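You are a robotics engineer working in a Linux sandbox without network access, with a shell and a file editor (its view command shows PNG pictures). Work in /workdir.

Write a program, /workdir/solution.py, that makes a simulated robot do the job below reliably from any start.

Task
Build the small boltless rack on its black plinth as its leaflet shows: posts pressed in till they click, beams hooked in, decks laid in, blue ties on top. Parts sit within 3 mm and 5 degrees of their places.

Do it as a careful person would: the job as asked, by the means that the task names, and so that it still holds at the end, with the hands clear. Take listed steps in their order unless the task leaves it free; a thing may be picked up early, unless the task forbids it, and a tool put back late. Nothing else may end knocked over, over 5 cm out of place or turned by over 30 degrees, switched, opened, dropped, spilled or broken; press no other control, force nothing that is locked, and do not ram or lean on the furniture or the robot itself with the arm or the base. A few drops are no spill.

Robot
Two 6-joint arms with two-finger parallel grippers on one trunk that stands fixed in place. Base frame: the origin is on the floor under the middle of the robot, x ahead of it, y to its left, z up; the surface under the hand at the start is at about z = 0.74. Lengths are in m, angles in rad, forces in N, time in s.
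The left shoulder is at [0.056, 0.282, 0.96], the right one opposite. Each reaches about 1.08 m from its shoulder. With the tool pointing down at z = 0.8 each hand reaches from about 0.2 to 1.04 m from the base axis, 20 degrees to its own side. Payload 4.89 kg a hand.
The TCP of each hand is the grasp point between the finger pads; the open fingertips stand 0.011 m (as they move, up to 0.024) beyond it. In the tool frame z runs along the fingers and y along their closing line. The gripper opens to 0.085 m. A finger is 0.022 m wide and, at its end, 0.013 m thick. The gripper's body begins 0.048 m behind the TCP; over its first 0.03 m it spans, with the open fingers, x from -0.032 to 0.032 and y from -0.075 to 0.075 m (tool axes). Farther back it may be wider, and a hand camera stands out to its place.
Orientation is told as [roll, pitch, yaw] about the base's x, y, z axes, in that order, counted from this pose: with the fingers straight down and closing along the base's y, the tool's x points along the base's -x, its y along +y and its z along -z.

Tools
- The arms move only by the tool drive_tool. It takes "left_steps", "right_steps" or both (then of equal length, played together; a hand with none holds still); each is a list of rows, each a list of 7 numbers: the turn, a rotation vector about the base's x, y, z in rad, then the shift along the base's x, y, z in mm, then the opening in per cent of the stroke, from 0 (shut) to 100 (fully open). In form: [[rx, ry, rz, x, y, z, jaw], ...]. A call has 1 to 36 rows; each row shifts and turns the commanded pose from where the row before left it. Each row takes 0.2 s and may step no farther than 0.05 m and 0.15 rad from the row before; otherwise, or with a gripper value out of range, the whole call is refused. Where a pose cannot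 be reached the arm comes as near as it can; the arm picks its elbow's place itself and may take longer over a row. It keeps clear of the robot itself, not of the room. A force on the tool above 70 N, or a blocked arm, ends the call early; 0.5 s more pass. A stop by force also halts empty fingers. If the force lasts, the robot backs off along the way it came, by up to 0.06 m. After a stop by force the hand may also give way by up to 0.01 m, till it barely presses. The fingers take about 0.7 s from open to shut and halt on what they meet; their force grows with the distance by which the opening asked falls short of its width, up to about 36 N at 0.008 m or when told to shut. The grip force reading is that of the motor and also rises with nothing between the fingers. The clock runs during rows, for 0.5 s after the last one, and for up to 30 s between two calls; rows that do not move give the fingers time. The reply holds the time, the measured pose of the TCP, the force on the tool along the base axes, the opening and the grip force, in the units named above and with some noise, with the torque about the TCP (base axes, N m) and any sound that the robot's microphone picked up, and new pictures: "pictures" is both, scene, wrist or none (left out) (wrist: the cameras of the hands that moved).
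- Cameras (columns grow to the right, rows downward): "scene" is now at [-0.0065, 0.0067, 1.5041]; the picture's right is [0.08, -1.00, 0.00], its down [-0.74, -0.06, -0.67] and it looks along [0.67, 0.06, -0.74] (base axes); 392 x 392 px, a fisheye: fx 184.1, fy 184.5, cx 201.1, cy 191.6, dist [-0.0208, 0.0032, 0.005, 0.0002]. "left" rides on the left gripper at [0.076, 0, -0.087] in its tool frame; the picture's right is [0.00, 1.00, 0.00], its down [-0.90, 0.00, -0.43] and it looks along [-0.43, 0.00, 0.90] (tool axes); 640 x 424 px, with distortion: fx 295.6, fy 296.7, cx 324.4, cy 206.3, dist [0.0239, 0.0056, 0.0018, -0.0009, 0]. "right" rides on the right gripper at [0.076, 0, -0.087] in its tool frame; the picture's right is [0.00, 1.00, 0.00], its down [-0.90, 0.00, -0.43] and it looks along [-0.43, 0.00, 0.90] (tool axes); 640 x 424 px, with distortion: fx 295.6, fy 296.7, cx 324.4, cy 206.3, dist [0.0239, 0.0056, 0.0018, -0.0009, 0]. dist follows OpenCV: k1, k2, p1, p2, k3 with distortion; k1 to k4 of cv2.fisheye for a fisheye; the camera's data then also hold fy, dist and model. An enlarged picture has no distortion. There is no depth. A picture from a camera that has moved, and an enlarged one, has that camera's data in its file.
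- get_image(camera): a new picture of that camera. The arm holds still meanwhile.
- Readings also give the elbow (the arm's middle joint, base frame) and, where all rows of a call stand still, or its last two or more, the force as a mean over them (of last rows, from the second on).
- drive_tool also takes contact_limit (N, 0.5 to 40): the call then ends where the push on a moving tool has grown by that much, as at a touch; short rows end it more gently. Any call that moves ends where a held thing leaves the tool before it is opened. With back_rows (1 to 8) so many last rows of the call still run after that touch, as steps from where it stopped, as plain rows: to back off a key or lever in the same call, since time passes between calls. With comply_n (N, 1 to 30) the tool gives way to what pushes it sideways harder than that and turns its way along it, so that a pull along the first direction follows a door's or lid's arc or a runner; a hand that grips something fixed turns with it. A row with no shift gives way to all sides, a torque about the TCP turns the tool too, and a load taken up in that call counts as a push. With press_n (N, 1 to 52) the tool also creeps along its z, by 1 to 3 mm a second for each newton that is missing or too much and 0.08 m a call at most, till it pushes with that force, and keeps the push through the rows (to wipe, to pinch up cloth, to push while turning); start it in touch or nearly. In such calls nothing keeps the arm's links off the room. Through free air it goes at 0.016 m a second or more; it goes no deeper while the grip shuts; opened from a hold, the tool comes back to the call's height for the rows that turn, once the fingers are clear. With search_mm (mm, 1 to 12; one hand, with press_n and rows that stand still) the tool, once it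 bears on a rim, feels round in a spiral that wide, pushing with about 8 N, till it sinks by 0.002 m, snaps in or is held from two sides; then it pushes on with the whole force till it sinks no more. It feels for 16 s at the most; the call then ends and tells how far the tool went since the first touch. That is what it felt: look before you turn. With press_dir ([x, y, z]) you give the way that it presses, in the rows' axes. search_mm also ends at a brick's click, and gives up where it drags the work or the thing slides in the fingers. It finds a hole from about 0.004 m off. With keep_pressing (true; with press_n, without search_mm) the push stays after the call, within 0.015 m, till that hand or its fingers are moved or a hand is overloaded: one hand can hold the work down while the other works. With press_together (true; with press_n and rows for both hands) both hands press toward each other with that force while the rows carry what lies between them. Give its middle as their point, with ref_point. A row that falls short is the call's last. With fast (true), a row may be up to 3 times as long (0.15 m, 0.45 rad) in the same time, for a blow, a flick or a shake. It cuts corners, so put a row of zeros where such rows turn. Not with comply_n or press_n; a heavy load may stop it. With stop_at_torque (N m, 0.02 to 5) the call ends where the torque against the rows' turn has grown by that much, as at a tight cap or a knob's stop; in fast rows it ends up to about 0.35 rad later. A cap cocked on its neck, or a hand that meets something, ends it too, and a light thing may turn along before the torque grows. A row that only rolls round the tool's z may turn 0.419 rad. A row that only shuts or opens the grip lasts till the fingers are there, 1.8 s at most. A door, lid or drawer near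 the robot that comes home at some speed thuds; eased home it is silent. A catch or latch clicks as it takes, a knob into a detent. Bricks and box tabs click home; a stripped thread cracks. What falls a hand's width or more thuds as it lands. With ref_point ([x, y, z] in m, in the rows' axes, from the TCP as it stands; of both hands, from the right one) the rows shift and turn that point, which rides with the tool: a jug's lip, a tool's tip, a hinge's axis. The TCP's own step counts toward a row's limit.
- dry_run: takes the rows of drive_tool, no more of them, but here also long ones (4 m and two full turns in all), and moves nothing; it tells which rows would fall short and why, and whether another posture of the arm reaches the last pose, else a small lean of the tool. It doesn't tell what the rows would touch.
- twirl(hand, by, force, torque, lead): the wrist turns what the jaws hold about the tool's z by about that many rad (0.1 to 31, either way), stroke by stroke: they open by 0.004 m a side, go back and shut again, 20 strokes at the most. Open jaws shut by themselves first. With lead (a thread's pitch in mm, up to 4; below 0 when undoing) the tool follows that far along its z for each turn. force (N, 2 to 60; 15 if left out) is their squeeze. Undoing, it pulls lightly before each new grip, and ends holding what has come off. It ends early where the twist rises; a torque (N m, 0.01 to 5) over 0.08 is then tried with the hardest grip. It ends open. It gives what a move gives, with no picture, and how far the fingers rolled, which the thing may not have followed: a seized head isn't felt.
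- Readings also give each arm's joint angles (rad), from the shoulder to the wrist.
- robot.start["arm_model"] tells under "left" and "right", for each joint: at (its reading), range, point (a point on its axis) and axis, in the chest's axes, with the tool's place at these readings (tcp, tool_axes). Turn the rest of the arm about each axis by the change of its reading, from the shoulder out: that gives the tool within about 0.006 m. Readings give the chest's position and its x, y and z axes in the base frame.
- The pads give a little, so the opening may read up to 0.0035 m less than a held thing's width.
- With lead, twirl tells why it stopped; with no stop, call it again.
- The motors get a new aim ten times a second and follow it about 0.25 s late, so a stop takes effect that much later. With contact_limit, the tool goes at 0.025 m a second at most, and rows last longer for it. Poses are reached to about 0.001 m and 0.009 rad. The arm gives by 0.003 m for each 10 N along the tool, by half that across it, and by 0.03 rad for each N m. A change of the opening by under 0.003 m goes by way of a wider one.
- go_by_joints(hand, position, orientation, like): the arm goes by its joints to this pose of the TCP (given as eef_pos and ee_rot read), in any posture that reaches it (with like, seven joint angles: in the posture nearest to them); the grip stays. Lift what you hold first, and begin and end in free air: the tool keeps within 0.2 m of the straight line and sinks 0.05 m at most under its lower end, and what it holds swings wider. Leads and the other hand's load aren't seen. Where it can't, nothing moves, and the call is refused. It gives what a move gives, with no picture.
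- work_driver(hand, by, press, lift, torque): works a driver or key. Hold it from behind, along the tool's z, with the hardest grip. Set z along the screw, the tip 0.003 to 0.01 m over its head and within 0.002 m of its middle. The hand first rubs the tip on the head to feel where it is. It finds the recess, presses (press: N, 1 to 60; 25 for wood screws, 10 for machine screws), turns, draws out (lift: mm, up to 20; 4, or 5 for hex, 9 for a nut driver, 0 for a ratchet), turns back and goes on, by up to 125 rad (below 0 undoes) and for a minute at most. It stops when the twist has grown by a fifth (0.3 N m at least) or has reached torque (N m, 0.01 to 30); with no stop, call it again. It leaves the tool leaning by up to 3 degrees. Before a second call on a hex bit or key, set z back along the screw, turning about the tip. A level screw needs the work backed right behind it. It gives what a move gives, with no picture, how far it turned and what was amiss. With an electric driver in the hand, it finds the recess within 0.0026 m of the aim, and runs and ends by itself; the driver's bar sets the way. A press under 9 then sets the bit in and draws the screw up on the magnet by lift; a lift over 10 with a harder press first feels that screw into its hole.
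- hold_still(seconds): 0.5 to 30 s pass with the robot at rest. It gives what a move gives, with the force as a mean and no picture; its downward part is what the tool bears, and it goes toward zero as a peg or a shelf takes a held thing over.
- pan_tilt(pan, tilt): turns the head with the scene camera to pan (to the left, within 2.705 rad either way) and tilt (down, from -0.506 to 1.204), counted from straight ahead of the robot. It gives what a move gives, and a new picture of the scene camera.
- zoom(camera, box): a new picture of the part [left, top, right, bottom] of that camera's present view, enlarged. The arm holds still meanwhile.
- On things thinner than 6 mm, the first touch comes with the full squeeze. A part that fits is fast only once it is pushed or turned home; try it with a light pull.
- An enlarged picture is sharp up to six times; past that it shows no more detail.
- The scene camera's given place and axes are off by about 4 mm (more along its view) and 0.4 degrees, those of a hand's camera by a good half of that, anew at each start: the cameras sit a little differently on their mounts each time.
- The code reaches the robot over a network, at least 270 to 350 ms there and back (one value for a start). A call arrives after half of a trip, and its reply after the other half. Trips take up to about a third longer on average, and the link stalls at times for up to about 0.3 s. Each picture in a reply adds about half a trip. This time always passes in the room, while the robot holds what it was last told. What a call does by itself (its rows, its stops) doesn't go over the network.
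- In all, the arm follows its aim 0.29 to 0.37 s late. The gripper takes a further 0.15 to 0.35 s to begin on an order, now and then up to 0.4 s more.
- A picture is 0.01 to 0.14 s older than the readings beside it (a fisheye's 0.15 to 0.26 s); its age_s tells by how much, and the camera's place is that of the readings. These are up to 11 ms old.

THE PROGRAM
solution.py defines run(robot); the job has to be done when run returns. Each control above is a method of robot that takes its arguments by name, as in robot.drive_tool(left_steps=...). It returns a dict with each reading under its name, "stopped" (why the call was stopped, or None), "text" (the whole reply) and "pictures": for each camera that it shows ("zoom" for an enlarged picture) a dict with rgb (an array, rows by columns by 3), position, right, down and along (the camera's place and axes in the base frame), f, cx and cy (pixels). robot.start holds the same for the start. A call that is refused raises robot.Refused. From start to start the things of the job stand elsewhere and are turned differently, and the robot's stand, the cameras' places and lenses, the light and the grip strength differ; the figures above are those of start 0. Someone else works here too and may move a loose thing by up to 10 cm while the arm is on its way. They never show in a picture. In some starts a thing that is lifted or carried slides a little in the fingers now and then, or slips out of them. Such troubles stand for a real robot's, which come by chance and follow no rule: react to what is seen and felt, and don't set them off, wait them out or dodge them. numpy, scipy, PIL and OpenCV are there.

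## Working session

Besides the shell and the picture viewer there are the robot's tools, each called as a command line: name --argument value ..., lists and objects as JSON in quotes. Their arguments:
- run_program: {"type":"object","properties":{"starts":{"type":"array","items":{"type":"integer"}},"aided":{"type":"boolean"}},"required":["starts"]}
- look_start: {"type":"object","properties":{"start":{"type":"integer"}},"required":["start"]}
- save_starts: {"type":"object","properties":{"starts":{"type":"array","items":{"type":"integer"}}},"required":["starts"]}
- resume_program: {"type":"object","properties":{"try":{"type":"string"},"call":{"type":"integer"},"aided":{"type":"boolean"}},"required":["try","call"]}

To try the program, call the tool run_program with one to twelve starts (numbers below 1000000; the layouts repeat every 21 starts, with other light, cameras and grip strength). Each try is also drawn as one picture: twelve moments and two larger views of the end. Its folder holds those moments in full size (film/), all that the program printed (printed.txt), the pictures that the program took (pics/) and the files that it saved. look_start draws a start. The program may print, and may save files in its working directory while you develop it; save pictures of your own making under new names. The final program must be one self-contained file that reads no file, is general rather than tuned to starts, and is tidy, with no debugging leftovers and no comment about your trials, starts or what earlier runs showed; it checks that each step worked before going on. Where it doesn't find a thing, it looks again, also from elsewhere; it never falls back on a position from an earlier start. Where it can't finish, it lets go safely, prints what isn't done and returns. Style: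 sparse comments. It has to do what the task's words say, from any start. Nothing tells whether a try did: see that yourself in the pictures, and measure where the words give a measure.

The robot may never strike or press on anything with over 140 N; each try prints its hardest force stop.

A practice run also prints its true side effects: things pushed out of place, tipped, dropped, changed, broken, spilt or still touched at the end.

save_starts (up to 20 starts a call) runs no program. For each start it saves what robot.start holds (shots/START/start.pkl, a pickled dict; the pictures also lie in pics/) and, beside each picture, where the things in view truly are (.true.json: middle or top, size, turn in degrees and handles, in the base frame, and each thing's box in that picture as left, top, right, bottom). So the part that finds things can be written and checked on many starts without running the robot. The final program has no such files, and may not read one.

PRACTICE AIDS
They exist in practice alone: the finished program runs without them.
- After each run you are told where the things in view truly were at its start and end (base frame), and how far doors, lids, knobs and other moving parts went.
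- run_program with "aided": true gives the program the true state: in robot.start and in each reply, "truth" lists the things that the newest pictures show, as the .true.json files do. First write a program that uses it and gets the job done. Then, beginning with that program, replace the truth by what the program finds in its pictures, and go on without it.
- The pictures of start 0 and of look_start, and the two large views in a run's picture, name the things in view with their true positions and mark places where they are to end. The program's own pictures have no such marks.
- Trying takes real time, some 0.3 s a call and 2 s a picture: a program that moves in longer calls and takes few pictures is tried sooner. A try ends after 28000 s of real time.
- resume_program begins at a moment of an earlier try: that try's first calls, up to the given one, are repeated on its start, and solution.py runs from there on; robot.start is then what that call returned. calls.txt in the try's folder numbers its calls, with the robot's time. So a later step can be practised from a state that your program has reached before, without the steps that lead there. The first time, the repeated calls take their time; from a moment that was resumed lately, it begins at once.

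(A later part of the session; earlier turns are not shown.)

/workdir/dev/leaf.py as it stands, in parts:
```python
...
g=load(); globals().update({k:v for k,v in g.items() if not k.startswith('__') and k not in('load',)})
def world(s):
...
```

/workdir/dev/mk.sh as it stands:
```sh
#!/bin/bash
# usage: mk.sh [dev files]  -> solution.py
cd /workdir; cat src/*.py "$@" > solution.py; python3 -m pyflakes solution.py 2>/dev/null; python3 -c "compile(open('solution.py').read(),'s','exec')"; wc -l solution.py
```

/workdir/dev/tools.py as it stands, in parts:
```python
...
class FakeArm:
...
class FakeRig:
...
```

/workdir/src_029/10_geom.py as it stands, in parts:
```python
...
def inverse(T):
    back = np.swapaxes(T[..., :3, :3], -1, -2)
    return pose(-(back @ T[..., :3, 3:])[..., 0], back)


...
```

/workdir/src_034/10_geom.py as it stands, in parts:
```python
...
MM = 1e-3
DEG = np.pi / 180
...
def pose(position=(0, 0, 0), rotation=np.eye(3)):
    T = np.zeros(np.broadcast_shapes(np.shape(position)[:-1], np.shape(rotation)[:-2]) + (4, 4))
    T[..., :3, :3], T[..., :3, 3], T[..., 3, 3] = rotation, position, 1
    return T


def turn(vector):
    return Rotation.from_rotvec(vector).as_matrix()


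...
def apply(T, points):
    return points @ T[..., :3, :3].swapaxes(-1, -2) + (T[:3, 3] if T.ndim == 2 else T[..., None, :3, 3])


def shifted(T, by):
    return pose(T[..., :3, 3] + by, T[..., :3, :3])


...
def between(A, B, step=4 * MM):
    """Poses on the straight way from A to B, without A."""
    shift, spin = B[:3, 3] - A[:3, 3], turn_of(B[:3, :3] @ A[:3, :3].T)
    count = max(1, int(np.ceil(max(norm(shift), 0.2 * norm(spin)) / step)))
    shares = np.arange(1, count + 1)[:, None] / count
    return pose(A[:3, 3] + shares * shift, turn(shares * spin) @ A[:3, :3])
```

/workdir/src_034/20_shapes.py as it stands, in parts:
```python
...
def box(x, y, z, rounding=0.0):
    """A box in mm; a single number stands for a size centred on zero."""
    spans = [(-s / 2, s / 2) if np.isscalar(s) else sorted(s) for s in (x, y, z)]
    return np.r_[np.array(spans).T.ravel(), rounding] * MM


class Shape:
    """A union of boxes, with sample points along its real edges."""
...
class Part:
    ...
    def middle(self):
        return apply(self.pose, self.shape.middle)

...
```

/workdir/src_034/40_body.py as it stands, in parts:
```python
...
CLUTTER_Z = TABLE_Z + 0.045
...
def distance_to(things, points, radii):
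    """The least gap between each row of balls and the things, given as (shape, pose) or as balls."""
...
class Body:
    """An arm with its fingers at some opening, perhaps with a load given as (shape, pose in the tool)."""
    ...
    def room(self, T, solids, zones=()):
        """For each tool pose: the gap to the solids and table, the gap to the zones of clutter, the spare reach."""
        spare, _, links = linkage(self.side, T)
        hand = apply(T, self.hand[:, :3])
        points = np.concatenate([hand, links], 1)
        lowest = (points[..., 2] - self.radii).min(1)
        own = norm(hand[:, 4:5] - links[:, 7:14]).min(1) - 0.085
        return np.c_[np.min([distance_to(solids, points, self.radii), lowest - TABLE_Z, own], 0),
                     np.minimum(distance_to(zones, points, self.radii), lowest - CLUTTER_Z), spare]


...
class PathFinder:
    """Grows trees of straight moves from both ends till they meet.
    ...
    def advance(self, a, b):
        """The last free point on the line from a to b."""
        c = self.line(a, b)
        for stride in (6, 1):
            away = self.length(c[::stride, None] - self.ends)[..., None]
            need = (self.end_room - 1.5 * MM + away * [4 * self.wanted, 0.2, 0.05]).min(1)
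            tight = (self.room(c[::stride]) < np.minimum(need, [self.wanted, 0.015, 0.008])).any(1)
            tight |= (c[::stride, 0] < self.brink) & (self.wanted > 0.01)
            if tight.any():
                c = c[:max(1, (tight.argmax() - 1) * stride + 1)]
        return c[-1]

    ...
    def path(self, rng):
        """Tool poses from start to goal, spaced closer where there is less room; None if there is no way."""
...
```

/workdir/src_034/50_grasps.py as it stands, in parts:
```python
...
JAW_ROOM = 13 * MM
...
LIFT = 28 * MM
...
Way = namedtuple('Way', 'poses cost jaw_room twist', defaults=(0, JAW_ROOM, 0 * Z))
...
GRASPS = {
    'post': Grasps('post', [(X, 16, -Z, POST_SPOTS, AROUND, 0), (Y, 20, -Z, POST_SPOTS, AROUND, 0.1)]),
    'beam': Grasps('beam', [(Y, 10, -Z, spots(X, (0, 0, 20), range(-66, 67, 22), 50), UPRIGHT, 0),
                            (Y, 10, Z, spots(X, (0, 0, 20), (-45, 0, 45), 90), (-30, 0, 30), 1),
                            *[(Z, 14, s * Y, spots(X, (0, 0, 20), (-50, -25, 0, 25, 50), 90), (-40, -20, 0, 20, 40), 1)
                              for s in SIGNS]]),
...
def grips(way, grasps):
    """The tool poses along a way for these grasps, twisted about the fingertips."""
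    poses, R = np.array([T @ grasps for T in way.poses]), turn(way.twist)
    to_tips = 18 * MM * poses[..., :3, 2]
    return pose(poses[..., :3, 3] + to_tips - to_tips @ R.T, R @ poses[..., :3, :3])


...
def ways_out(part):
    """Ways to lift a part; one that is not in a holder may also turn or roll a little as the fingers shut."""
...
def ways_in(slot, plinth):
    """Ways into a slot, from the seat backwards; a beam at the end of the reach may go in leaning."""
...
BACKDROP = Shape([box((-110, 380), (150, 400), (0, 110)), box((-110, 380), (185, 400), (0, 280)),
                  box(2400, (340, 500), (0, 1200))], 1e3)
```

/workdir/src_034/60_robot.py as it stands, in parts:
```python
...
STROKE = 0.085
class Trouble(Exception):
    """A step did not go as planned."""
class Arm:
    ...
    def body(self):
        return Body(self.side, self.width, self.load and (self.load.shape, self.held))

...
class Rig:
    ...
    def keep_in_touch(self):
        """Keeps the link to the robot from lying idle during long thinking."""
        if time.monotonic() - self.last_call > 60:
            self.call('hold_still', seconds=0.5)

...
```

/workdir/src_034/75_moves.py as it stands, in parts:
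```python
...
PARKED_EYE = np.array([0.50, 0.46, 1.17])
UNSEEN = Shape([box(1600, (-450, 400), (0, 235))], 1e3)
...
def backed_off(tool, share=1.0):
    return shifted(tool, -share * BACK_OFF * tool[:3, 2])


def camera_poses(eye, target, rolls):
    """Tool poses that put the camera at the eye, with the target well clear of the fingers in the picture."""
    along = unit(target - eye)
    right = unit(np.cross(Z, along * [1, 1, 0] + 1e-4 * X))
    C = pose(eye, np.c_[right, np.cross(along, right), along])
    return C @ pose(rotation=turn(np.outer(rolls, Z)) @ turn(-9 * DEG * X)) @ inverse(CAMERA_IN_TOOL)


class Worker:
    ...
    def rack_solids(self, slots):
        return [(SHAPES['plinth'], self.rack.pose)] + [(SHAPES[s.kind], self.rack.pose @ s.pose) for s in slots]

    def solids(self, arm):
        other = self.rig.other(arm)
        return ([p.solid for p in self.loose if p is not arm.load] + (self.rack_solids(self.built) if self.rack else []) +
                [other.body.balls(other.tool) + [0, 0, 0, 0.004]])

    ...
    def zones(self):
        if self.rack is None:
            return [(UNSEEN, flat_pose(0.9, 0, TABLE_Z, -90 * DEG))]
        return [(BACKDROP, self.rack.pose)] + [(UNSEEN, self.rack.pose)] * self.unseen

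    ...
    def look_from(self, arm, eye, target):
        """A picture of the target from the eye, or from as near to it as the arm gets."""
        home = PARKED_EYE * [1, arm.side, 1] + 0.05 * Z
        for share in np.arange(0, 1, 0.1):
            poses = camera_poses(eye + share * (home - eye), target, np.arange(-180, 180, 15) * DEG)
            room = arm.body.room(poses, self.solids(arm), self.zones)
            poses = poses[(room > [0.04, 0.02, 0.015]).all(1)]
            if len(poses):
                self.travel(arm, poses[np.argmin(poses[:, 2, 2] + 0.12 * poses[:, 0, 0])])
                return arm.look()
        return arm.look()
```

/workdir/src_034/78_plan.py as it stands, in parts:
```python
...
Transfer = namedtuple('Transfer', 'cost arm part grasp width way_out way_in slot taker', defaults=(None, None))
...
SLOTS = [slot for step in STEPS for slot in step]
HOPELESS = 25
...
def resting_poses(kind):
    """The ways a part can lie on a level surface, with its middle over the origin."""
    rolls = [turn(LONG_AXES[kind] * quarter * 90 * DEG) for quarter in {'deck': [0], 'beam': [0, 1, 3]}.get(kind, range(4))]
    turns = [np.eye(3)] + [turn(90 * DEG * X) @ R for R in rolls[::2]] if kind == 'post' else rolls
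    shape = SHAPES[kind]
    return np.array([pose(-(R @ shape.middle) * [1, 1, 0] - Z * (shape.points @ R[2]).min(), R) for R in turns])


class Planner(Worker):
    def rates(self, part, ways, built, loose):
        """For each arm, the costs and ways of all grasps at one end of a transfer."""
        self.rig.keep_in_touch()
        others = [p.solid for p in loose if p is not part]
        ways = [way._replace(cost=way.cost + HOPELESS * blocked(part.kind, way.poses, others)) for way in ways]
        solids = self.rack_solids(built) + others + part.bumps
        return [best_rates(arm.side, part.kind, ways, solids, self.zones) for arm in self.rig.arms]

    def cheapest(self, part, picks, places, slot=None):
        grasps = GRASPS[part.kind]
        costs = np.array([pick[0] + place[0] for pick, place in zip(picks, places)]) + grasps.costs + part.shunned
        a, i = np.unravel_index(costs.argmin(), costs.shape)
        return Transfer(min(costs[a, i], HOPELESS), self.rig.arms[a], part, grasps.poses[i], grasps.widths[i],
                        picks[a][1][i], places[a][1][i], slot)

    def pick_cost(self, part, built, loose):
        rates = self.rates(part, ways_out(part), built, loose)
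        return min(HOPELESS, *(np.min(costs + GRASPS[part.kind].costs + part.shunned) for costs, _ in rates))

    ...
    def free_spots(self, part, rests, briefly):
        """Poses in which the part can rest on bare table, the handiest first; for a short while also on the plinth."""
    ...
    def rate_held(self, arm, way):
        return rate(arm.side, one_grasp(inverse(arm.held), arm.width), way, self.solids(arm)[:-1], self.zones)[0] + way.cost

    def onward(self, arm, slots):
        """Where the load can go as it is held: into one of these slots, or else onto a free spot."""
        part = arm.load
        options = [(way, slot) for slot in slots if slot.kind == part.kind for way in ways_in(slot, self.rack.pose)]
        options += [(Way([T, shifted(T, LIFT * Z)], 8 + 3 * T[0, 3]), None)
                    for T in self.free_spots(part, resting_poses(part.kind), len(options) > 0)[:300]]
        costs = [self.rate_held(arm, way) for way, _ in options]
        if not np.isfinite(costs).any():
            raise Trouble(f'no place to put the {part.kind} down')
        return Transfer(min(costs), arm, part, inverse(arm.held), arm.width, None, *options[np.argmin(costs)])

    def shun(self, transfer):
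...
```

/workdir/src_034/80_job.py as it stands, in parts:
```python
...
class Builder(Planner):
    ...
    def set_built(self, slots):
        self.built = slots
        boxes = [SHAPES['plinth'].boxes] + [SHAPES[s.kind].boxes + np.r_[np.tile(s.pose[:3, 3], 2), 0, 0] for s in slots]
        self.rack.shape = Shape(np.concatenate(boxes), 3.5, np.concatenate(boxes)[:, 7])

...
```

View /workdir/dev/m.png

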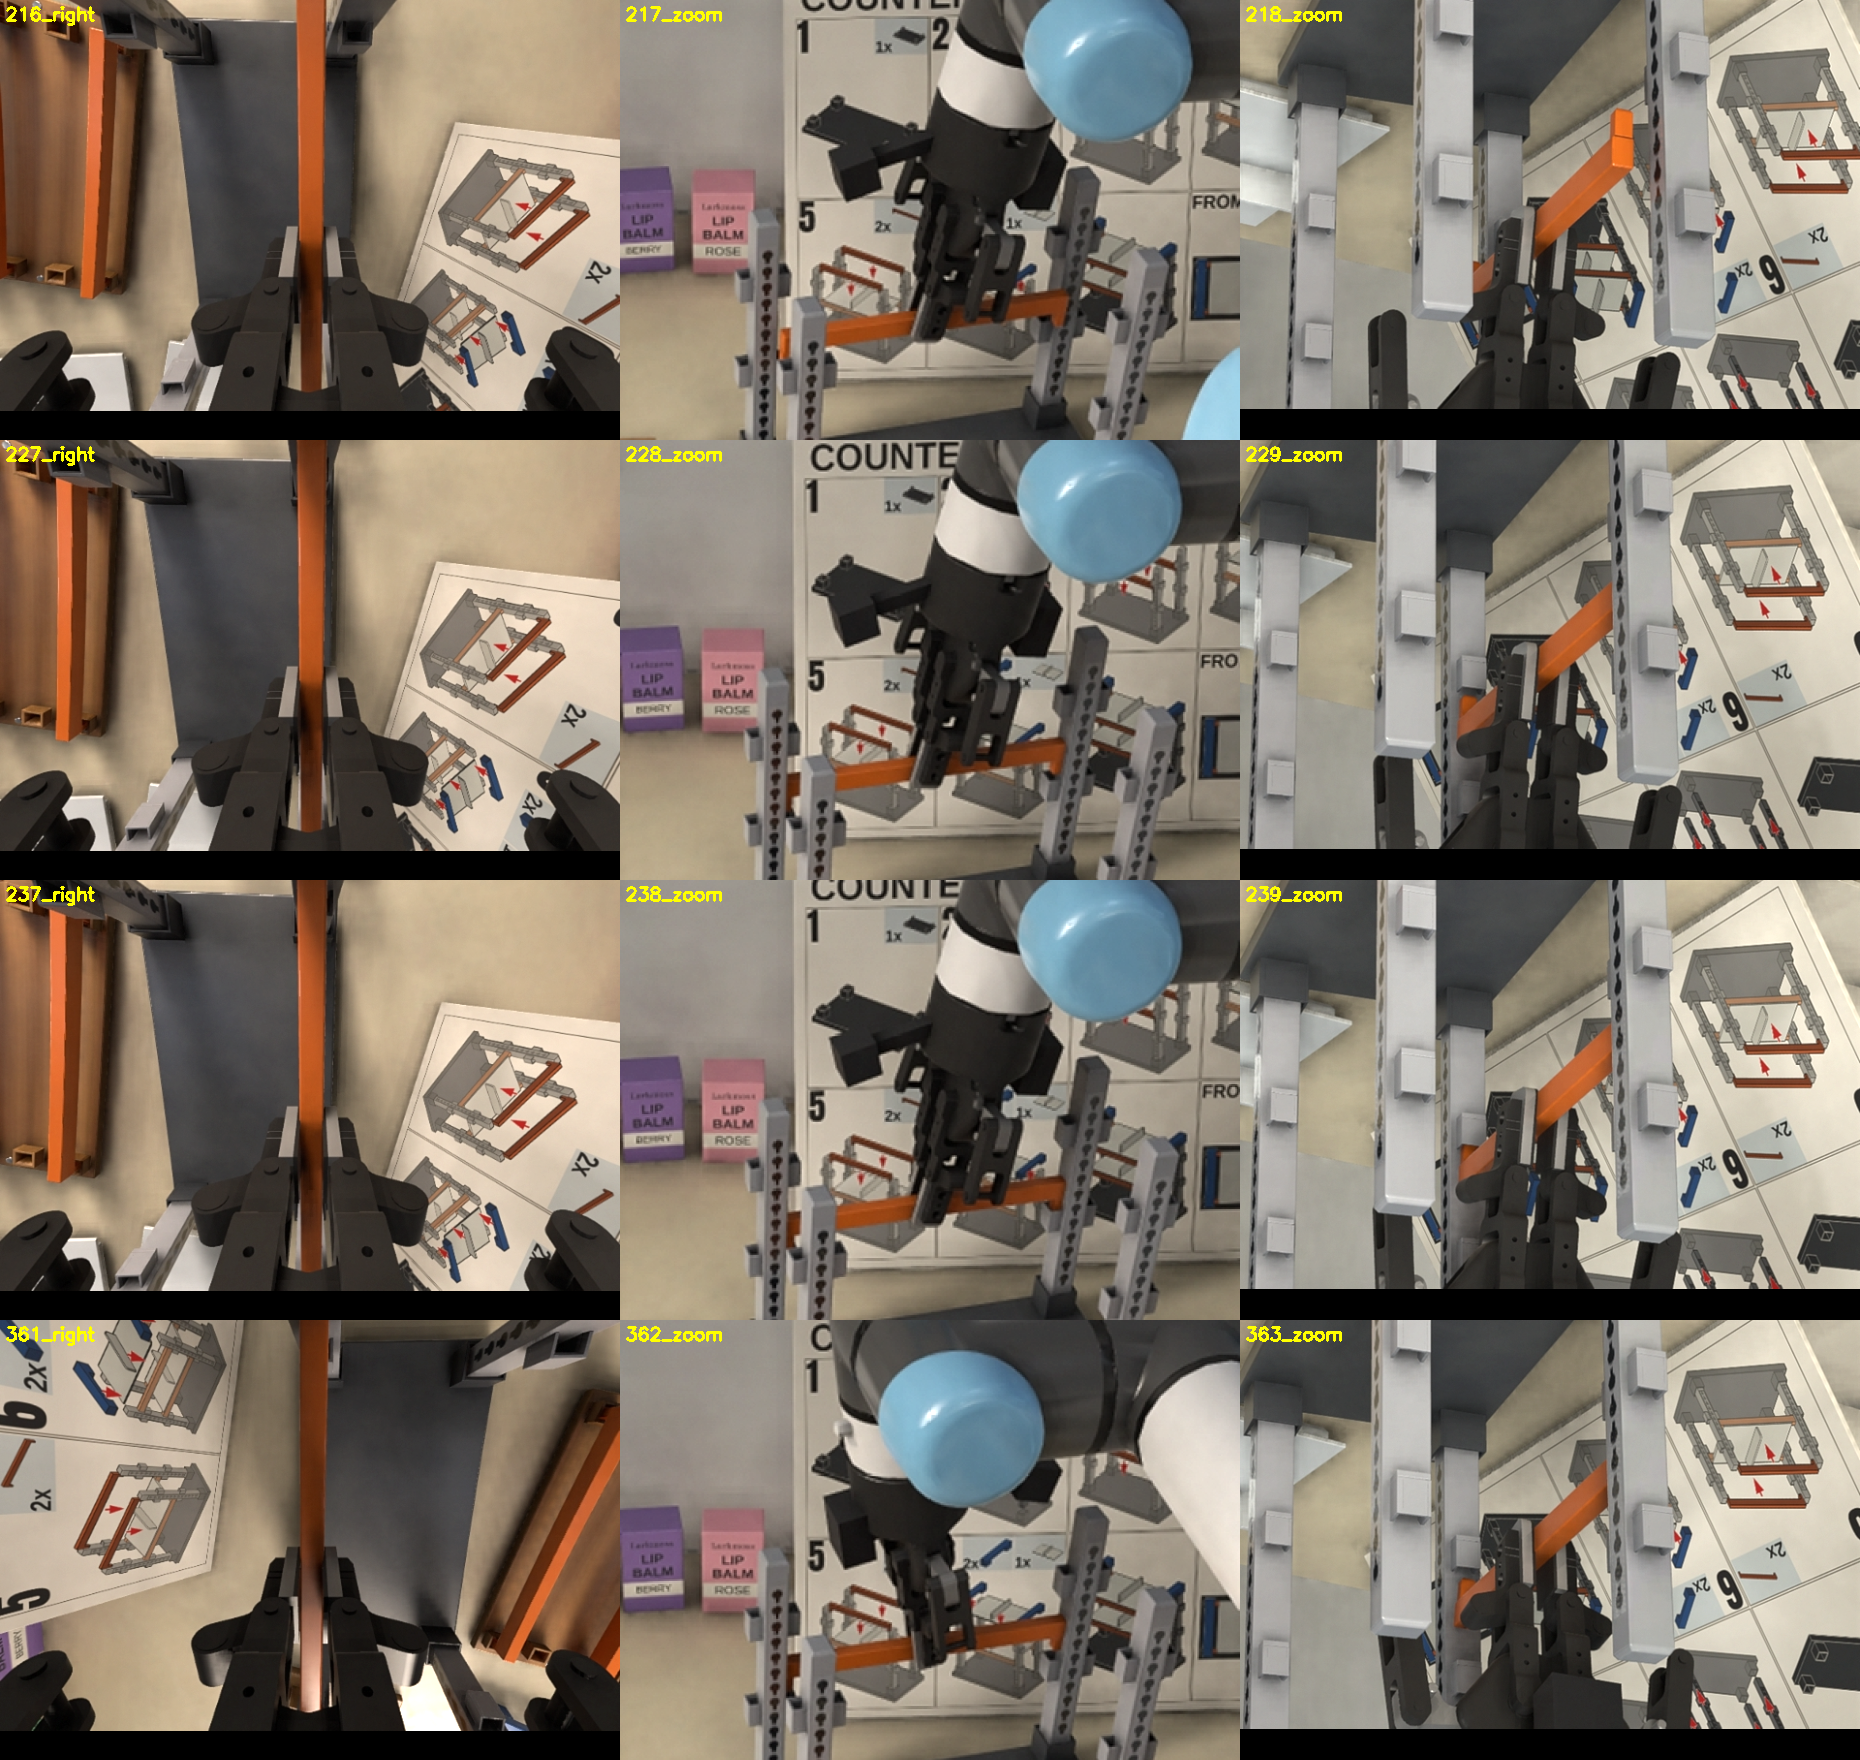

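```bash
cd /workdir && python3 - <<'E'
def sub(f,a,b):
    s=open(f).read(); assert s.count(a)==1,(f,a); open(f,'w').write(s.replace(a,b))
sub('src/50_grasps.py',"""                  box(2400, (340, 500), (0, 1200))], 1e3)""","""                  box(2400, (340, 500), (0, 1200))], 1e3)
LEAFLET = Shape([box((-140, 380), (0, 150), (-100, 300))], 1e3)
LEAFLET_PLACE = pose(85 * MM * Y, turn(-27 * DEG * X))""")
sub('src/75_moves.py',"""        return [(BACKDROP, self.rack.pose)] + [(UNSEEN, self.rack.pose)] * self.unseen""",
"""        return [(BACKDROP, self.rack.pose), (LEAFLET, self.rack.pose @ LEAFLET_PLACE)] + [(UNSEEN, self.rack.pose)] * self.unseen""")
sub('src/78_plan.py',"""        options = [(way, slot) for slot in slots if slot.kind == part.kind for way in ways_in(slot, self.rack.pose)]
        options += [(Way([T, shifted(T, LIFT * Z)], 8 + 3 * T[0, 3]), None)
                    for T in self.free_spots(part, resting_poses(part.kind), len(options) > 0)[:300]]
        costs = [self.rate_held(arm, way) for way, _ in options]
        if not np.isfinite(costs).any():
            raise Trouble(f'no place to put the {part.kind} down')
        return Transfer(min(costs), arm, part, inverse(arm.held), arm.width, None, *options[np.argmin(costs)])
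""","""        into_slots = [(way, slot) for slot in slots if slot.kind == part.kind for way in ways_in(slot, self.rack.pose)]
        for _ in range(8):
            spots = self.free_spots(part, resting_poses(part.kind), len(into_slots) > 0)[:300]
            options = into_slots + [(Way([T, shifted(T, LIFT * Z)], 8 + 3 * T[0, 3]), None) for T in spots]
            costs = [self.rate_held(arm, way) for way, _ in options]
            if np.isfinite(costs).any():
                return Transfer(min(costs), arm, part, inverse(arm.held), arm.width, None, *options[np.argmin(costs)])
            self.rig.keep_in_touch()
        raise Trouble(f'no place to put the {part.kind} down')
""")
E
cat > dev/leaf2.py <<'E'
from leaf import *
def cmp(s):
    rack,parts,leaf=world(s)
    b=object.__new__(Builder); b.rng=np.random.default_rng(0); b.unseen=False; b.rack=rack; b.set_built([]); b.loose=parts
    b.rig=FakeRig(); b.rig.arms=[FakeArm(g,sd,np.eye(4),STROKE,None) for sd in(1,-1)]
    out=[]; new=g['LEAFLET_PLACE']
    for place in(new,pose((0,5,0))):
        g['LEAFLET_PLACE']=place; c=[]
        for p in parts: c.append((p.kind,b.pick_cost(p,[],parts)))
        for slot in SLOTS:
            R=b.rates(Part(slot.kind,np.eye(4)),ways_in(slot,rack.pose),SLOTS[:SLOTS.index(slot)],[])
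            c.append((slot.name,min(np.min(r[0]+GRASPS[slot.kind].costs) for r in R)))
        out.append(c)
    g['LEAFLET_PLACE']=new
    return s,[(a[0],round(float(o[1]),2),round(float(a[1]),2)) for a,o in zip(*out) if abs(a[1]-o[1])>0.02]
for r in Pool(2).map(cmp,range(21),1): print(r)
E
cd dev && time python3 leaf.py 4 5 6 12 && time python3 leaf2.py
```

```text
5 64 min gap approach 50.1 carry 12.0; under 5 mm: 0; no path: 0; time mean 0.34 max 0.9
6 64 min gap approach 60.0 carry 3.8; under 5 mm: 1; no path: 0; time mean 0.32 max 0.6
     0 [-170.0, 112.0] near right post [60.   3.8]
12 64 min gap approach 48.8 carry 27.4; under 5 mm: 0; no path: 0; time mean 0.37 max 1.3
(0, [])
(1, [])
(2, [])
(3, [])
(4, [('beam', 4.82, 5.44)])
(5, [])
(6, [])
(7, [])
(8, [])
(9, [])
(10, [])
(11, [])
(12, [])
(13, [])
(14, [])
(15, [])
(16, [])
(17, [])
(18, [])
(19, [])
(20, [])
real	1m17.494s
user	2m14.419s
sys	0m4.449s

real	3m54.737s
user	6m22.934s
sys	0m30.973s
```

```bash
cd /workdir && grep -n "\.room(" -r src | cut -c1-170 && python3 - <<'E'
def sub(f,a,b):
    s=open(f).read(); assert s.count(a)==1,(f,a); open(f,'w').write(s.replace(a,b))
sub('src/40_body.py','''"""For each tool pose: the gap to the solids and table, the gap to the zones of clutter, the spare reach."""''',
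 '''"""For each tool pose: the gap to the solids and table, that to the zones, that to low clutter, the spare reach."""''')
sub('src/40_body.py',"np.minimum(distance_to(zones, points, self.radii), lowest - CLUTTER_Z), spare]","distance_to(zones, points, self.radii), lowest - CLUTTER_Z, spare]")
sub('src/40_body.py',"[4 * self.wanted, 0.2, 0.05]","[4 * self.wanted, 0.2, 0.2, 0.05]")
sub('src/40_body.py',"[self.wanted, 0.015, 0.008]","[self.wanted, 0.015, 0.015, 0.008]")
sub('src/75_moves.py',"(room > [0.04, 0.02, 0.015])","(room > [0.04, 0.02, 0.02, 0.015])")
sub('src/75_moves.py',"""        return [(BACKDROP, self.rack.pose), (LEAFLET, self.rack.pose @ LEAFLET_PLACE)] + [(UNSEEN, self.rack.pose)] * self.unseen""",
"""        behind = [(BACKDROP, self.rack.pose), (LEAFLET, self.rack.pose @ LEAFLET_PLACE)]
        return behind + [(UNSEEN, self.rack.pose)] * self.unseen""")
E
cat > dev/leaf3.py <<'E'
from leaf import *
def allparts(s):
    rack,parts,leaf=world(s)
    b=object.__new__(Builder); b.rng=np.random.default_rng(s); b.unseen=False; b.rack=rack; b.loose=list(parts)
    b.rig=FakeRig(); tgt=rack.pose[:3,3]+0.1*Z
    b.rig.arms=[FakeArm(g,sd,camera_poses(PARKED_EYE*[1,sd,1],tgt,[0])[0],STROKE,None) for sd in(1,-1)]
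    out=[]
    for i,slot in enumerate(SLOTS):
        b.set_built(SLOTS[:i]); c=[p for p in b.loose if p.kind==slot.kind]
        if not c: continue
        places=b.rates(c[0],ways_in(slot,rack.pose),b.built,b.loose)
        part=c[np.argmax([apply(inverse(rack.pose),p.middle[None])[0,1] for p in c])]
        t=b.cheapest(part,b.rates(part,ways_out(part),b.built,b.loose),places,slot)
        if t.cost<HOPELESS:
            arm=t.arm; grip=grips(t.way_out,t.grasp)[0]
            loaded=Body(arm.side,t.width,(part.shape,inverse(t.grasp))); free=Body(arm.side,t.width+JAW_ROOM)
            sol=[x for x in b.solids(arm) if x[1] is not part.pose]
            for name,body,A,B,so in(('to',free,arm.aim,backed_off(grip),b.solids(arm)),('carry',loaded,shifted(grip,LIFT*Z),t.way_in.poses[-1]@t.grasp,sol),
                 ('back',free,backed_off(t.way_in.poses[0]@t.grasp),arm.aim,sol+b.rack_solids([slot]))):
                t0=time.time(); F=PathFinder(body,A,B,so,b.zones); P=F.path(b.rng); d=np.nan
                if P is not None:
                    P=np.concatenate([between(u,v) for u,v in zip([A,*P],P)])
                    d=distance_to([leaf],apply(P,body.hand[:,:3]),body.hand[:,3]).min()*1000 if leaf else 60
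                out.append((s,slot.name,name,d,F.wanted,time.time()-t0))
        b.loose.remove(part)
    return out
R=sum(Pool(2).map(allparts,range(21),1),[]); A=np.array([r[3:] for r in R])
print(len(R),'paths; none found',np.isnan(A[:,0]).sum(),[r[:3] for r in R if np.isnan(r[3])],'least gap %.1f'%np.nanmin(A[:,0]),'margins',Counter(A[:,1].tolist()),'time %.2f max %.1f'%(A[:,2].mean(),A[:,2].max()))
E
cd dev && time python3 leaf.py 6 5 6 12 && time python3 leaf3.py
```

```text
src/75_moves.py:97:            room = arm.body.room(poses, self.solids(arm), self.zones)
src/80_job.py:444:        if taker.body.room(grip[None], [Body(giver.side, giver.width).balls(giver.tool)])[0, 0] < 5 * MM:
src/50_grasps.py:107:            gaps[left] = np.minimum(gaps[left], body.room(T[left], solids)[:, 0])
src/40_body.py:117:        self.room = lambda c: body.room(poses_at(c), solids, zones)
src/40_body.py:119:        self.end_room, self.wanted = self.room(self.ends), 0.0
src/40_body.py:134:            tight = (self.room(c[::stride]) < np.minimum(need, [self.wanted, 0.015, 0.008])).any(1)
src/40_body.py:181:        pace = np.clip(0.7 * ndimage.minimum_filter1d(self.room(c)[:, 0], 5), 0.006, 0.03)
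5 96 min gap approach 50.1 carry 31.4; under 5 mm: 0; no path: 0; time mean 0.55 max 3.1
6 96 min gap approach 60.0 carry 28.1; under 5 mm: 0; no path: 0; time mean 0.33 max 0.8
12 96 min gap approach 48.8 carry 31.4; under 5 mm: 0; no path: 0; time mean 0.33 max 0.9
726 paths; none found 0 [] least gap 35.7 margins Counter({0.03: 721, 0.016: 5}) time 0.22 max 4.5
real	2m2.911s
user	3m37.161s
sys	0m7.075s

real	3m47.673s
user	6m41.995s
sys	0m8.674s
```

```bash
cd /workdir/dev && time SRC=/workdir/src_034 python3 leaf3.py
```

```text
726 paths; none found 0 [] least gap 31.0 margins Counter({0.03: 721, 0.016: 5}) time 0.21 max 3.9
real	3m44.144s
user	6m27.086s
sys	0m8.030s
```

```bash
cd /workdir && dev/mk.sh dev/log.py
```

```text
2096 solution.py
```

run_program --starts '[212,216]'

```text
start 212: the program ran to its end; ended at 2915 s after 749 calls; force stops 0; side effects: none; picture: runs/035_start212/film.png
truly, at the start (base frame, m): rack plinth middle [0.894, -0.173, 0.759], turned -77.0 degrees; rack beam middle [0.654, -0.185, 0.761], turned -90.0 degrees; rack beam middle [0.691, -0.185, 0.761], turned -90.0 degrees; rack deck middle [0.708, -0.436, 0.757], turned -168.0 degrees; rack beam middle [0.728, -0.185, 0.761], turned -90.0 degrees; rack beam middle [0.765, -0.185, 0.761], turned -90.0 degrees; rack deck middle [0.881, -0.431, 0.757], turned -91.0 degrees; end tie middle [0.683, 0.004, 0.75], turned 81.0 degrees; end tie middle [0.717, 0.148, 0.75], turned -85.0 degrees; rack post middle [0.876, 0.07, 0.85], turned 149.0 degrees; rack post middle [0.991, 0.146, 0.842], turned 129.0 degrees; rack post middle [0.663, 0.092, 0.842], turned -148.0 degrees; rack post middle [0.767, 0.085, 0.842], turned 38.0 degrees; white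 tray middle [0.73, 0.34, 0.76], turned -90.0 degrees
truly, at the end (base frame, m): rack plinth middle [0.893, -0.173, 0.759], turned -77.0 degrees; rack beam middle [0.654, -0.185, 0.761], turned -90.0 degrees; rack beam middle [0.691, -0.185, 0.761], turned -90.0 degrees; rack deck middle [0.708, -0.436, 0.757], turned -168.0 degrees; rack beam middle [0.728, -0.185, 0.761], turned -90.0 degrees; rack beam middle [0.765, -0.185, 0.761], turned -90.0 degrees; rack deck middle [0.881, -0.431, 0.757], turned -91.0 degrees; end tie middle [0.683, 0.004, 0.75], turned 81.0 degrees; end tie middle [0.717, 0.148, 0.75], turned -85.0 degrees; rack post middle [0.92, -0.054, 0.859], turned 103.0 degrees; rack post middle [0.819, -0.077, 0.859], turned 103.0 degrees; rack post middle [0.663, 0.092, 0.842], turned -148.0 degrees; rack post middle [0.968, -0.269, 0.859], turned 103.0 degrees
Setback: the post is not where it was
Setback: the post is not where it was
Setback: the post is not where it was
Setback: the post is not where it was
Setback: the right hand met something
Setback: the post is not where it was
Setback: the fingers missed the post
Setback: the fingers missed the post
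Setback: the post is not where it was
Setback: the post is not where it was
Setback: the post is not where it was
Setback: the post is not where it was
Setback: the post is not where it was
Not done: near right post, lower far beam, lower near beam, lower deck, upper far beam, upper near beam, upper deck, left tie, right tie

start 216: the program ran to its end; ended at 1168 s after 518 calls; force stops 0; side effects: none; picture: runs/035_start216/film.png
truly, at the start (base frame, m): rack plinth middle [0.768, 0.018, 0.759], turned -141.0 degrees; rack beam middle [0.615, 0.184, 0.761], turned -135.0 degrees; rack beam middle [0.641, 0.158, 0.761], turned -135.0 degrees; rack deck middle [0.491, -0.071, 0.757], turned -135.0 degrees; rack beam middle [0.667, 0.132, 0.761], turned -135.0 degrees; rack beam middle [0.693, 0.106, 0.761], turned -135.0 degrees; rack deck middle [0.596, -0.181, 0.757], turned -142.0 degrees; end tie middle [0.781, 0.313, 0.75], turned -96.0 degrees; end tie middle [0.856, 0.386, 0.75], turned -117.0 degrees; rack post middle [0.943, 0.318, 0.843], turned 166.0 degrees; rack post middle [1.11, 0.209, 0.842], turned 24.0 degrees; rack post middle [0.651, 0.277, 0.842], turned -157.0 degrees; rack post middle [0.97, 0.038, 0.842], turned -138.0 degrees; counter rack leaflet middle [0.851, -0.207, 0.873], turned -131.0 degrees
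truly, at the end (base frame, m): rack plinth middle [0.768, 0.018, 0.759], turned -141.0 degrees; rack beam middle [0.802, -0.022, 0.92], turned -140.0 degrees; rack beam middle [0.735, 0.058, 0.92], turned -141.0 degrees; rack deck middle [0.767, 0.018, 0.943], turned -141.0 degrees; rack beam middle [0.735, 0.058, 0.85], turned -141.0 degrees; rack beam middle [0.801, -0.023, 0.85], turned -141.0 degrees; rack deck middle [0.769, 0.018, 0.873], turned -141.0 degrees; end tie middle [0.683, -0.052, 0.96], turned -141.0 degrees; end tie middle [0.853, 0.088, 0.96], turned -141.0 degrees; rack post middle [0.82, 0.128, 0.859], turned -141.0 degrees; rack post middle [0.886, 0.048, 0.859], turned 40.0 degrees; rack post middle [0.65, -0.012, 0.859], turned -141.0 degrees; rack post middle [0.716, -0.092, 0.859], turned -141.0 degrees
The rack is built.
```

```bash
cd /workdir && cp dev/solution_final_033.py solution.py && grep -v -E "^  [0-9]+ [0-9]+ (press|nudge|measure|grasp|height|placed|misfit)" runs/035_start212/log.txt | cut -c1-230 | head -90
```

```text
  40 157 survey 0 16 d 0.83 d 0.78 b 0.78 b 0.78 b 0.73 b 0.70 t 0.76 t 0.75 p 0.69 p 0.64 p 0.60 p 0.56 v0
40 157 transfer far left post right cost 0.4 from [876.6 69.6 748.0|-0.0 -0.0 149.1] grasp [0.0 6.7 199.7|110.4 110.4 -29.6] twist 0 lean 0 tool [914.0 -56.7 955.6|3.3 -29.9 12.4]
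  45 196 prelook [0.9 -0.9 1.0|0.0 0.0 -2.2] 0.49 0.58 v1
    call 66 drive_tool stopped in row 17 (right hand): the force on the tool changed by as much as was asked; the commanded pose now lies on the row's line, as far along as the tool got heard: snap
71 244 transfer near left post left cost 0.6 from [991.1 145.2 739.5|-0.0 0.0 129.9] grasp [6.7 0.0 199.6|173.9 0.0 -46.6] twist 0 lean 0 tool [817.7 -70.8 955.6|-20.2 -25.3 -75.3]
  78 269 prelook [0.5 -0.1 0.3|-0.0 -0.0 -0.7] 0.57 0.77 v5
    call 105 drive_tool stopped in row 17 (left hand): the force on the tool changed by as much as was asked; the commanded pose now lies on the row's line, as far along as the tool got heard: snap
110 326 transfer far right post right cost 0.2 from [767.2 84.5 739.6|0.0 -0.0 -141.4] grasp [0.0 -3.5 201.0|-119.3 119.3 15.7] twist 0 lean 0 tool [964.5 -270.1 957.1|1.6 -14.9 12.4]
  117 350 prelook [-0.6 0.0 -0.1|-0.0 0.0 -0.9] 0.28 0.43 v9
TROUBLE 117 the post is not where it was
  139 413 survey 2 10 d 0.81 d 0.77 b 0.83 b 0.77 b 0.75 b 0.72 t 0.79 t 0.77 p 0.61 p 0.61 v10
139 413 transfer far right post right cost 0.2 from [663.7 90.6 739.4|-0.0 -0.0 -148.2] grasp [0.0 -3.5 201.0|-119.3 119.3 15.7] twist 0 lean 0 tool [964.7 -270.3 957.1|1.7 -14.9 12.6]
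  144 438 prelook [-0.2 0.9 -1.3|0.0 0.0 -2.1] 0.29 0.43 v11
TROUBLE 144 the post is not where it was
  180 578 survey 2 16 d 0.85 d 0.76 b 0.78 b 0.74 b 0.71 b 0.70 t 0.72 t 0.72 p 0.61 p 0.56 v12
180 578 transfer far right post right cost 0.1 from [663.7 90.8 739.4|0.0 -0.0 32.4] grasp [0.0 3.5 201.0|119.3 119.3 -15.7] twist 0 lean 0 tool [964.6 -270.5 957.0|1.6 -14.9 12.5]
  185 619 prelook [1.4 -2.0 1.6|-0.0 -0.0 -10.1] 0.26 0.37 v13
TROUBLE 185 the post is not where it was
  224 798 survey 2 16 d 0.87 d 0.79 b 0.82 b 0.81 b 0.78 b 0.74 t 0.81 t 0.79 p 0.60 p 0.41 v14
224 798 transfer far right post right cost 0.2 from [663.3 90.6 739.6|0.0 -0.0 31.9] grasp [0.0 3.5 201.0|119.3 119.3 -15.7] twist 0 lean 0 tool [964.9 -270.4 957.0|1.7 -14.9 12.6]
  229 828 prelook [0.3 -1.2 -1.2|0.0 0.0 -2.2] 0.27 0.21 v15
TROUBLE 229 the post is not where it was
  268 1004 survey 2 16 d 0.85 d 0.79 b 0.80 b 0.79 b 0.72 b 0.72 t 0.76 t 0.73 p 0.60 p 0.36 v16
268 1004 transfer far right post right cost 0.7 from [767.4 84.6 739.0|0.0 -0.0 -141.7] grasp [0.0 -9.5 197.5|-100.8 100.8 41.8] twist 0 lean 0 tool [959.1 -271.7 953.3|4.9 -44.8 11.9]
  274 1046 prelook [-0.4 0.5 0.2|-0.0 0.0 -0.8] 0.34 0.50 v17
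    call 294 drive_tool stopped in row 17 (right hand): the force on the tool changed by as much as was asked; the commanded pose now lies on the row's line, as far along as the tool got heard: snap
299 1101 transfer near right post right cost 13.1 from [1049.9 -496.8 754.4|-76.3 57.7 58.5] grasp [-21.1 0.0 29.2|155.9 -0.0 90.0] twist 8 lean 0 tool [871.5 -312.2 785.1|40.3 50.3 -69.8]
  304 1122 prelook [-1.3 0.4 6.3|-0.2 -0.3 -18.6] 0.41 0.49 v21
304 1122 transfer HANDOVER post right cost 11.4 from [1049.1 -490.5 755.5|-82.5 43.2 44.6] grasp [-24.3 0.0 120.0|0.0 90.0 0.0] twist 0 lean 48 tool [732.9 -66.2 1019.2|11.7 -44.1 57.6] taker [-6.7 0.0 199.6|173.9 -0.0 46.6] [765.
  310 1155 prelook [0.9 2.0 201.7|120.5 -133.0 -0.8] 0.32 0.41 v22
310 1155 transfer near right post right cost 9.4 from [1044.4 -288.9 753.8|85.8 -30.2 31.4] grasp [0.0 23.6 194.3|80.2 80.2 -61.5] twist 16 lean 0 tool [843.9 -296.8 950.3|8.2 -74.7 10.7]
  315 1169 prelook [1.8 1.5 -1.5|0.7 -0.7 86.9] 0.32 0.35 v23
315 1169 transfer near right post right cost 11.2 from [1044.8 -287.3 756.1|49.3 -95.0 95.6] grasp [21.1 0.0 132.2|155.9 0.0 -90.0] twist 16 lean 0 tool [871.5 -312.2 888.1|53.1 -42.6 92.0]
  320 1180 prelook [-0.1 -0.1 -1.1|0.0 0.1 -2.8] 0.33 0.34 v24
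TROUBLE 321 the right hand met something
  359 1328 survey 3 16 d 0.84 d 0.79 b 0.80 b 0.79 b 0.75 b 0.70 t 0.73 t 0.71 p 0.44 v25
359 1328 transfer near right post right cost 0.0 from [549.8 -545.9 749.3|0.0 0.0 85.6] grasp [0.0 0.0 201.5|127.3 127.3 0.0] twist 0 lean 0 tool [866.3 -292.4 957.4|-0.0 -0.0 12.5]
  364 1366 prelook [1.2 1.5 4.7|-0.0 0.0 25.2] 0.12 0.10 v26
TROUBLE 364 the post is not where it was
  403 1508 survey 3 16 d 0.85 d 0.79 b 0.79 b 0.79 b 0.74 b 0.73 t 0.74 t 0.72 p 0.43 v27
403 1508 transfer near right post right cost 10.2 from [1051.6 -295.2 754.6|74.0 60.0 -57.2] grasp [-18.0 0.0 130.4|0.0 120.0 0.0] twist 16 lean 0 tool [870.3 -310.1 886.4|53.1 -42.6 92.0]
  408 1549 prelook [-2.3 0.2 -6.4|0.2 0.4 13.8] 0.36 0.43 v28
408 1549 transfer near right post right cost 7.4 from [1051.0 -288.9 756.9|79.4 49.9 -46.6] grasp [-21.1 0.0 62.2|155.9 -0.0 90.0] twist 0 lean 0 tool [870.9 -313.0 818.2|40.3 50.3 -69.8]
  415 1568 prelook [2.5 0.0 -0.4|0.0 -0.5 12.3] 0.36 0.41 v29
415 1568 transfer HANDOVER post right cost 15.7 from [1052.1 -288.5 754.7|83.0 40.2 -37.5] grasp [-24.3 0.0 120.0|0.0 90.0 0.0] twist 16 lean 45 tool [715.0 -10.7 1013.2|58.9 -15.5 83.5] taker [0.0 6.7 199.7|110.4 110.4 -29.6] [71
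  421 1594 prelook [-3.7 -0.4 2.4|0.1 0.8 -3.6] 0.33 0.40 v30
TROUBLE 427 the fingers missed the post
  469 1759 survey 3 16 d 0.87 d 0.82 b 0.80 b 0.78 b 0.75 b 0.71 t 0.76 t 0.74 p 0.48 v31
469 1759 transfer near right post right cost 13.5 from [1065.3 -296.3 754.4|73.1 59.6 -53.7] grasp [-18.0 0.0 130.4|0.0 120.0 0.0] twist 26 lean 0 tool [870.2 -310.0 886.4|53.1 -42.6 91.9]
  475 1801 prelook [-4.1 -1.1 -1.2|-0.1 0.5 11.8] 0.31 0.36 v32
475 1801 transfer near right post right cost 7.5 from [1063.0 -295.2 758.0|77.8 51.4 -44.3] grasp [-21.1 0.0 62.2|155.9 -0.0 90.0] twist 0 lean 0 tool [870.8 -312.9 818.1|40.3 50.2 -69.9]
  481 1821 prelook [1.9 1.1 0.5|0.3 -0.4 -23.9] 0.30 0.16 v33
481 1821 transfer HANDOVER post right cost 18.5 from [1064.8 -295.5 756.8|67.9 68.3 -62.7] grasp [-24.3 0.0 120.0|127.3 -0.0 127.3] twist 26 lean 64 tool [738.4 -18.2 1023.6|38.8 23.3 -12.9] taker [0.0 -6.7 199.7|-110.4 -110.4 -29
  486 1842 prelook [-0.2 -0.3 -1.1|-0.1 -0.1 1.3] 0.33 0.40 v34
TROUBLE 492 the fingers missed the post
  530 1998 survey 3 16 d 0.85 d 0.80 b 0.82 b 0.76 b 0.74 b 0.71 t 0.74 t 0.68 p 0.47 v35
531 2029 transfer near right post right cost 15.3 from [1079.7 -296.6 754.9|73.2 57.5 -48.8] grasp [-21.1 0.0 62.2|155.9 -0.0 90.0] twist 26 lean 0 tool [870.6 -312.9 818.2|40.3 50.2 -69.9]
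  536 2039 prelook [-7.4 -2.5 3.3|-1.0 2.4 2.5] 0.37 0.47 v36
536 2039 transfer near right post right cost 13.5 from [1075.2 -300.4 761.0|74.6 57.9 -44.9] grasp [-21.1 0.0 62.2|155.9 -0.0 90.0] twist 26 lean 0 tool [870.6 -312.9 818.2|40.3 50.2 -69.9]
  541 2052 prelook [-7.3 -3.2 -22.7|0.5 -1.8 3.0] 0.33 0.39 v37
541 2052 transfer near right post right cost 6.4 from [1066.0 -278.9 766.8|75.3 54.2 -44.0] grasp [-18.0 0.0 60.4|155.9 -0.0 90.0] twist 8 lean 0 tool [869.9 -310.0 816.4|40.3 50.2 -69.9]
  546 2064 prelook [5.3 2.0 6.6|0.2 -0.4 0.8] 0.31 0.38 v38
546 2064 transfer near right post right cost 7.7 from [1070.9 -285.0 763.0|75.6 53.3 -43.7] grasp [-18.0 0.0 60.4|155.9 -0.0 90.0] twist 8 lean 0 tool [869.9 -310.0 816.4|40.3 50.2 -69.9]
  551 2073 prelook [12.3 2.9 6.9|-0.0 0.8 22.9] 0.30 0.36 v39
551 2073 transfer DRAG post right cost 15.9 from [1080.0 -290.9 753.4|83.3 37.1 -25.4] grasp [-30.3 22.4 122.1|3.7 89.8 -3.8] twist 0 lean 90 tool [1072.9 -450.1 789.7|36.9 -32.2 -77.6]
  559 2116 pulled F [ 0.2 -0.2 -0.8] T [ 0.   -0.01 -0.04] w 0.0 load  
  564 2122 prelook [2.7 -1.8 201.1|28.3 -174.8 -0.6] 0.22 0.06 v40
TROUBLE 564 the post is not where it was
  601 2263 survey 3 16 d 0.83 d 0.82 b 0.77 b 0.76 b 0.73 b 0.72 t 0.74 t 0.71 p 0.43 v41
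601 2263 transfer near right post right cost 0.0 from [551.8 -573.6 772.2|0.0 -0.0 -98.0] grasp [0.0 0.0 201.5|127.3 -127.3 0.0] twist 0 lean 0 tool [866.5 -292.3 957.4|-0.0 -0.0 12.5]
  606 2301 prelook [5.3 2.8 -14.9|0.0 -0.0 85.4] 0.14 0.12 v42
TROUBLE 606 the post is not where it was
  645 2446 survey 3 16 d 0.84 d 0.81 b 0.78 b 0.78 b 0.74 b 0.73 t 0.72 t 0.69 p 0.52 v43
645 2446 transfer near right post right cost 0.1 from [557.6 -606.9 747.7|0.0 0.0 4.0] grasp [0.0 0.0 201.5|127.3 127.3 0.0] twist 0 lean 0 tool [866.7 -292.5 957.4|-0.0 -0.0 12.6]
  650 2485 prelook [-3.9 -5.2 10.3|-0.0 -0.0 73.2] 0.15 0.12 v44
TROUBLE 650 the post is not where it was
  689 2663 survey 3 16 d 0.85 d 0.80 b 0.81 b 0.77 b 0.75 b 0.73 t 0.72 t 0.71 p 0.31 v45
689 2663 transfer near right post right cost 0.0 from [560.7 -580.2 760.8|0.0 -0.0 -69.7] grasp [0.0 0.0 201.5|127.3 -127.3 0.0] twist 0 lean 0 tool [866.3 -292.4 957.4|-0.0 -0.0 12.5]
  694 2680 prelook [-5.9 4.8 11.2|0.0 0.0 -63.4] 0.15 0.12 v46
TROUBLE 694 the post is not where it was
  731 2822 survey 3 16 d 0.84 d 0.78 b 0.77 b 0.73 b 0.71 b 0.71 t 0.72 t 0.70 p 0.31 v47
732 2854 transfer DRAG post right cost 5.7 from [1109.5 -499.2 755.5|-53.0 -84.9 -76.5] grasp [33.7 1.9 95.9|-21.2 -88.1 -21.1] twist 0 lean 90 tool [1032.4 -448.5 787.9|36.9 -32.1 -77.4]
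  741 2896 pulled F [0.1 0.7 0.5] T [ 0.01  0.03 -0.02] w 0.2 load  
  746 2902 prelook [-1.4 9.6 -2.8|2.9 3.0 -79.3] 0.03 0.00 v48
TROUBLE 746 the post is not where it was
```

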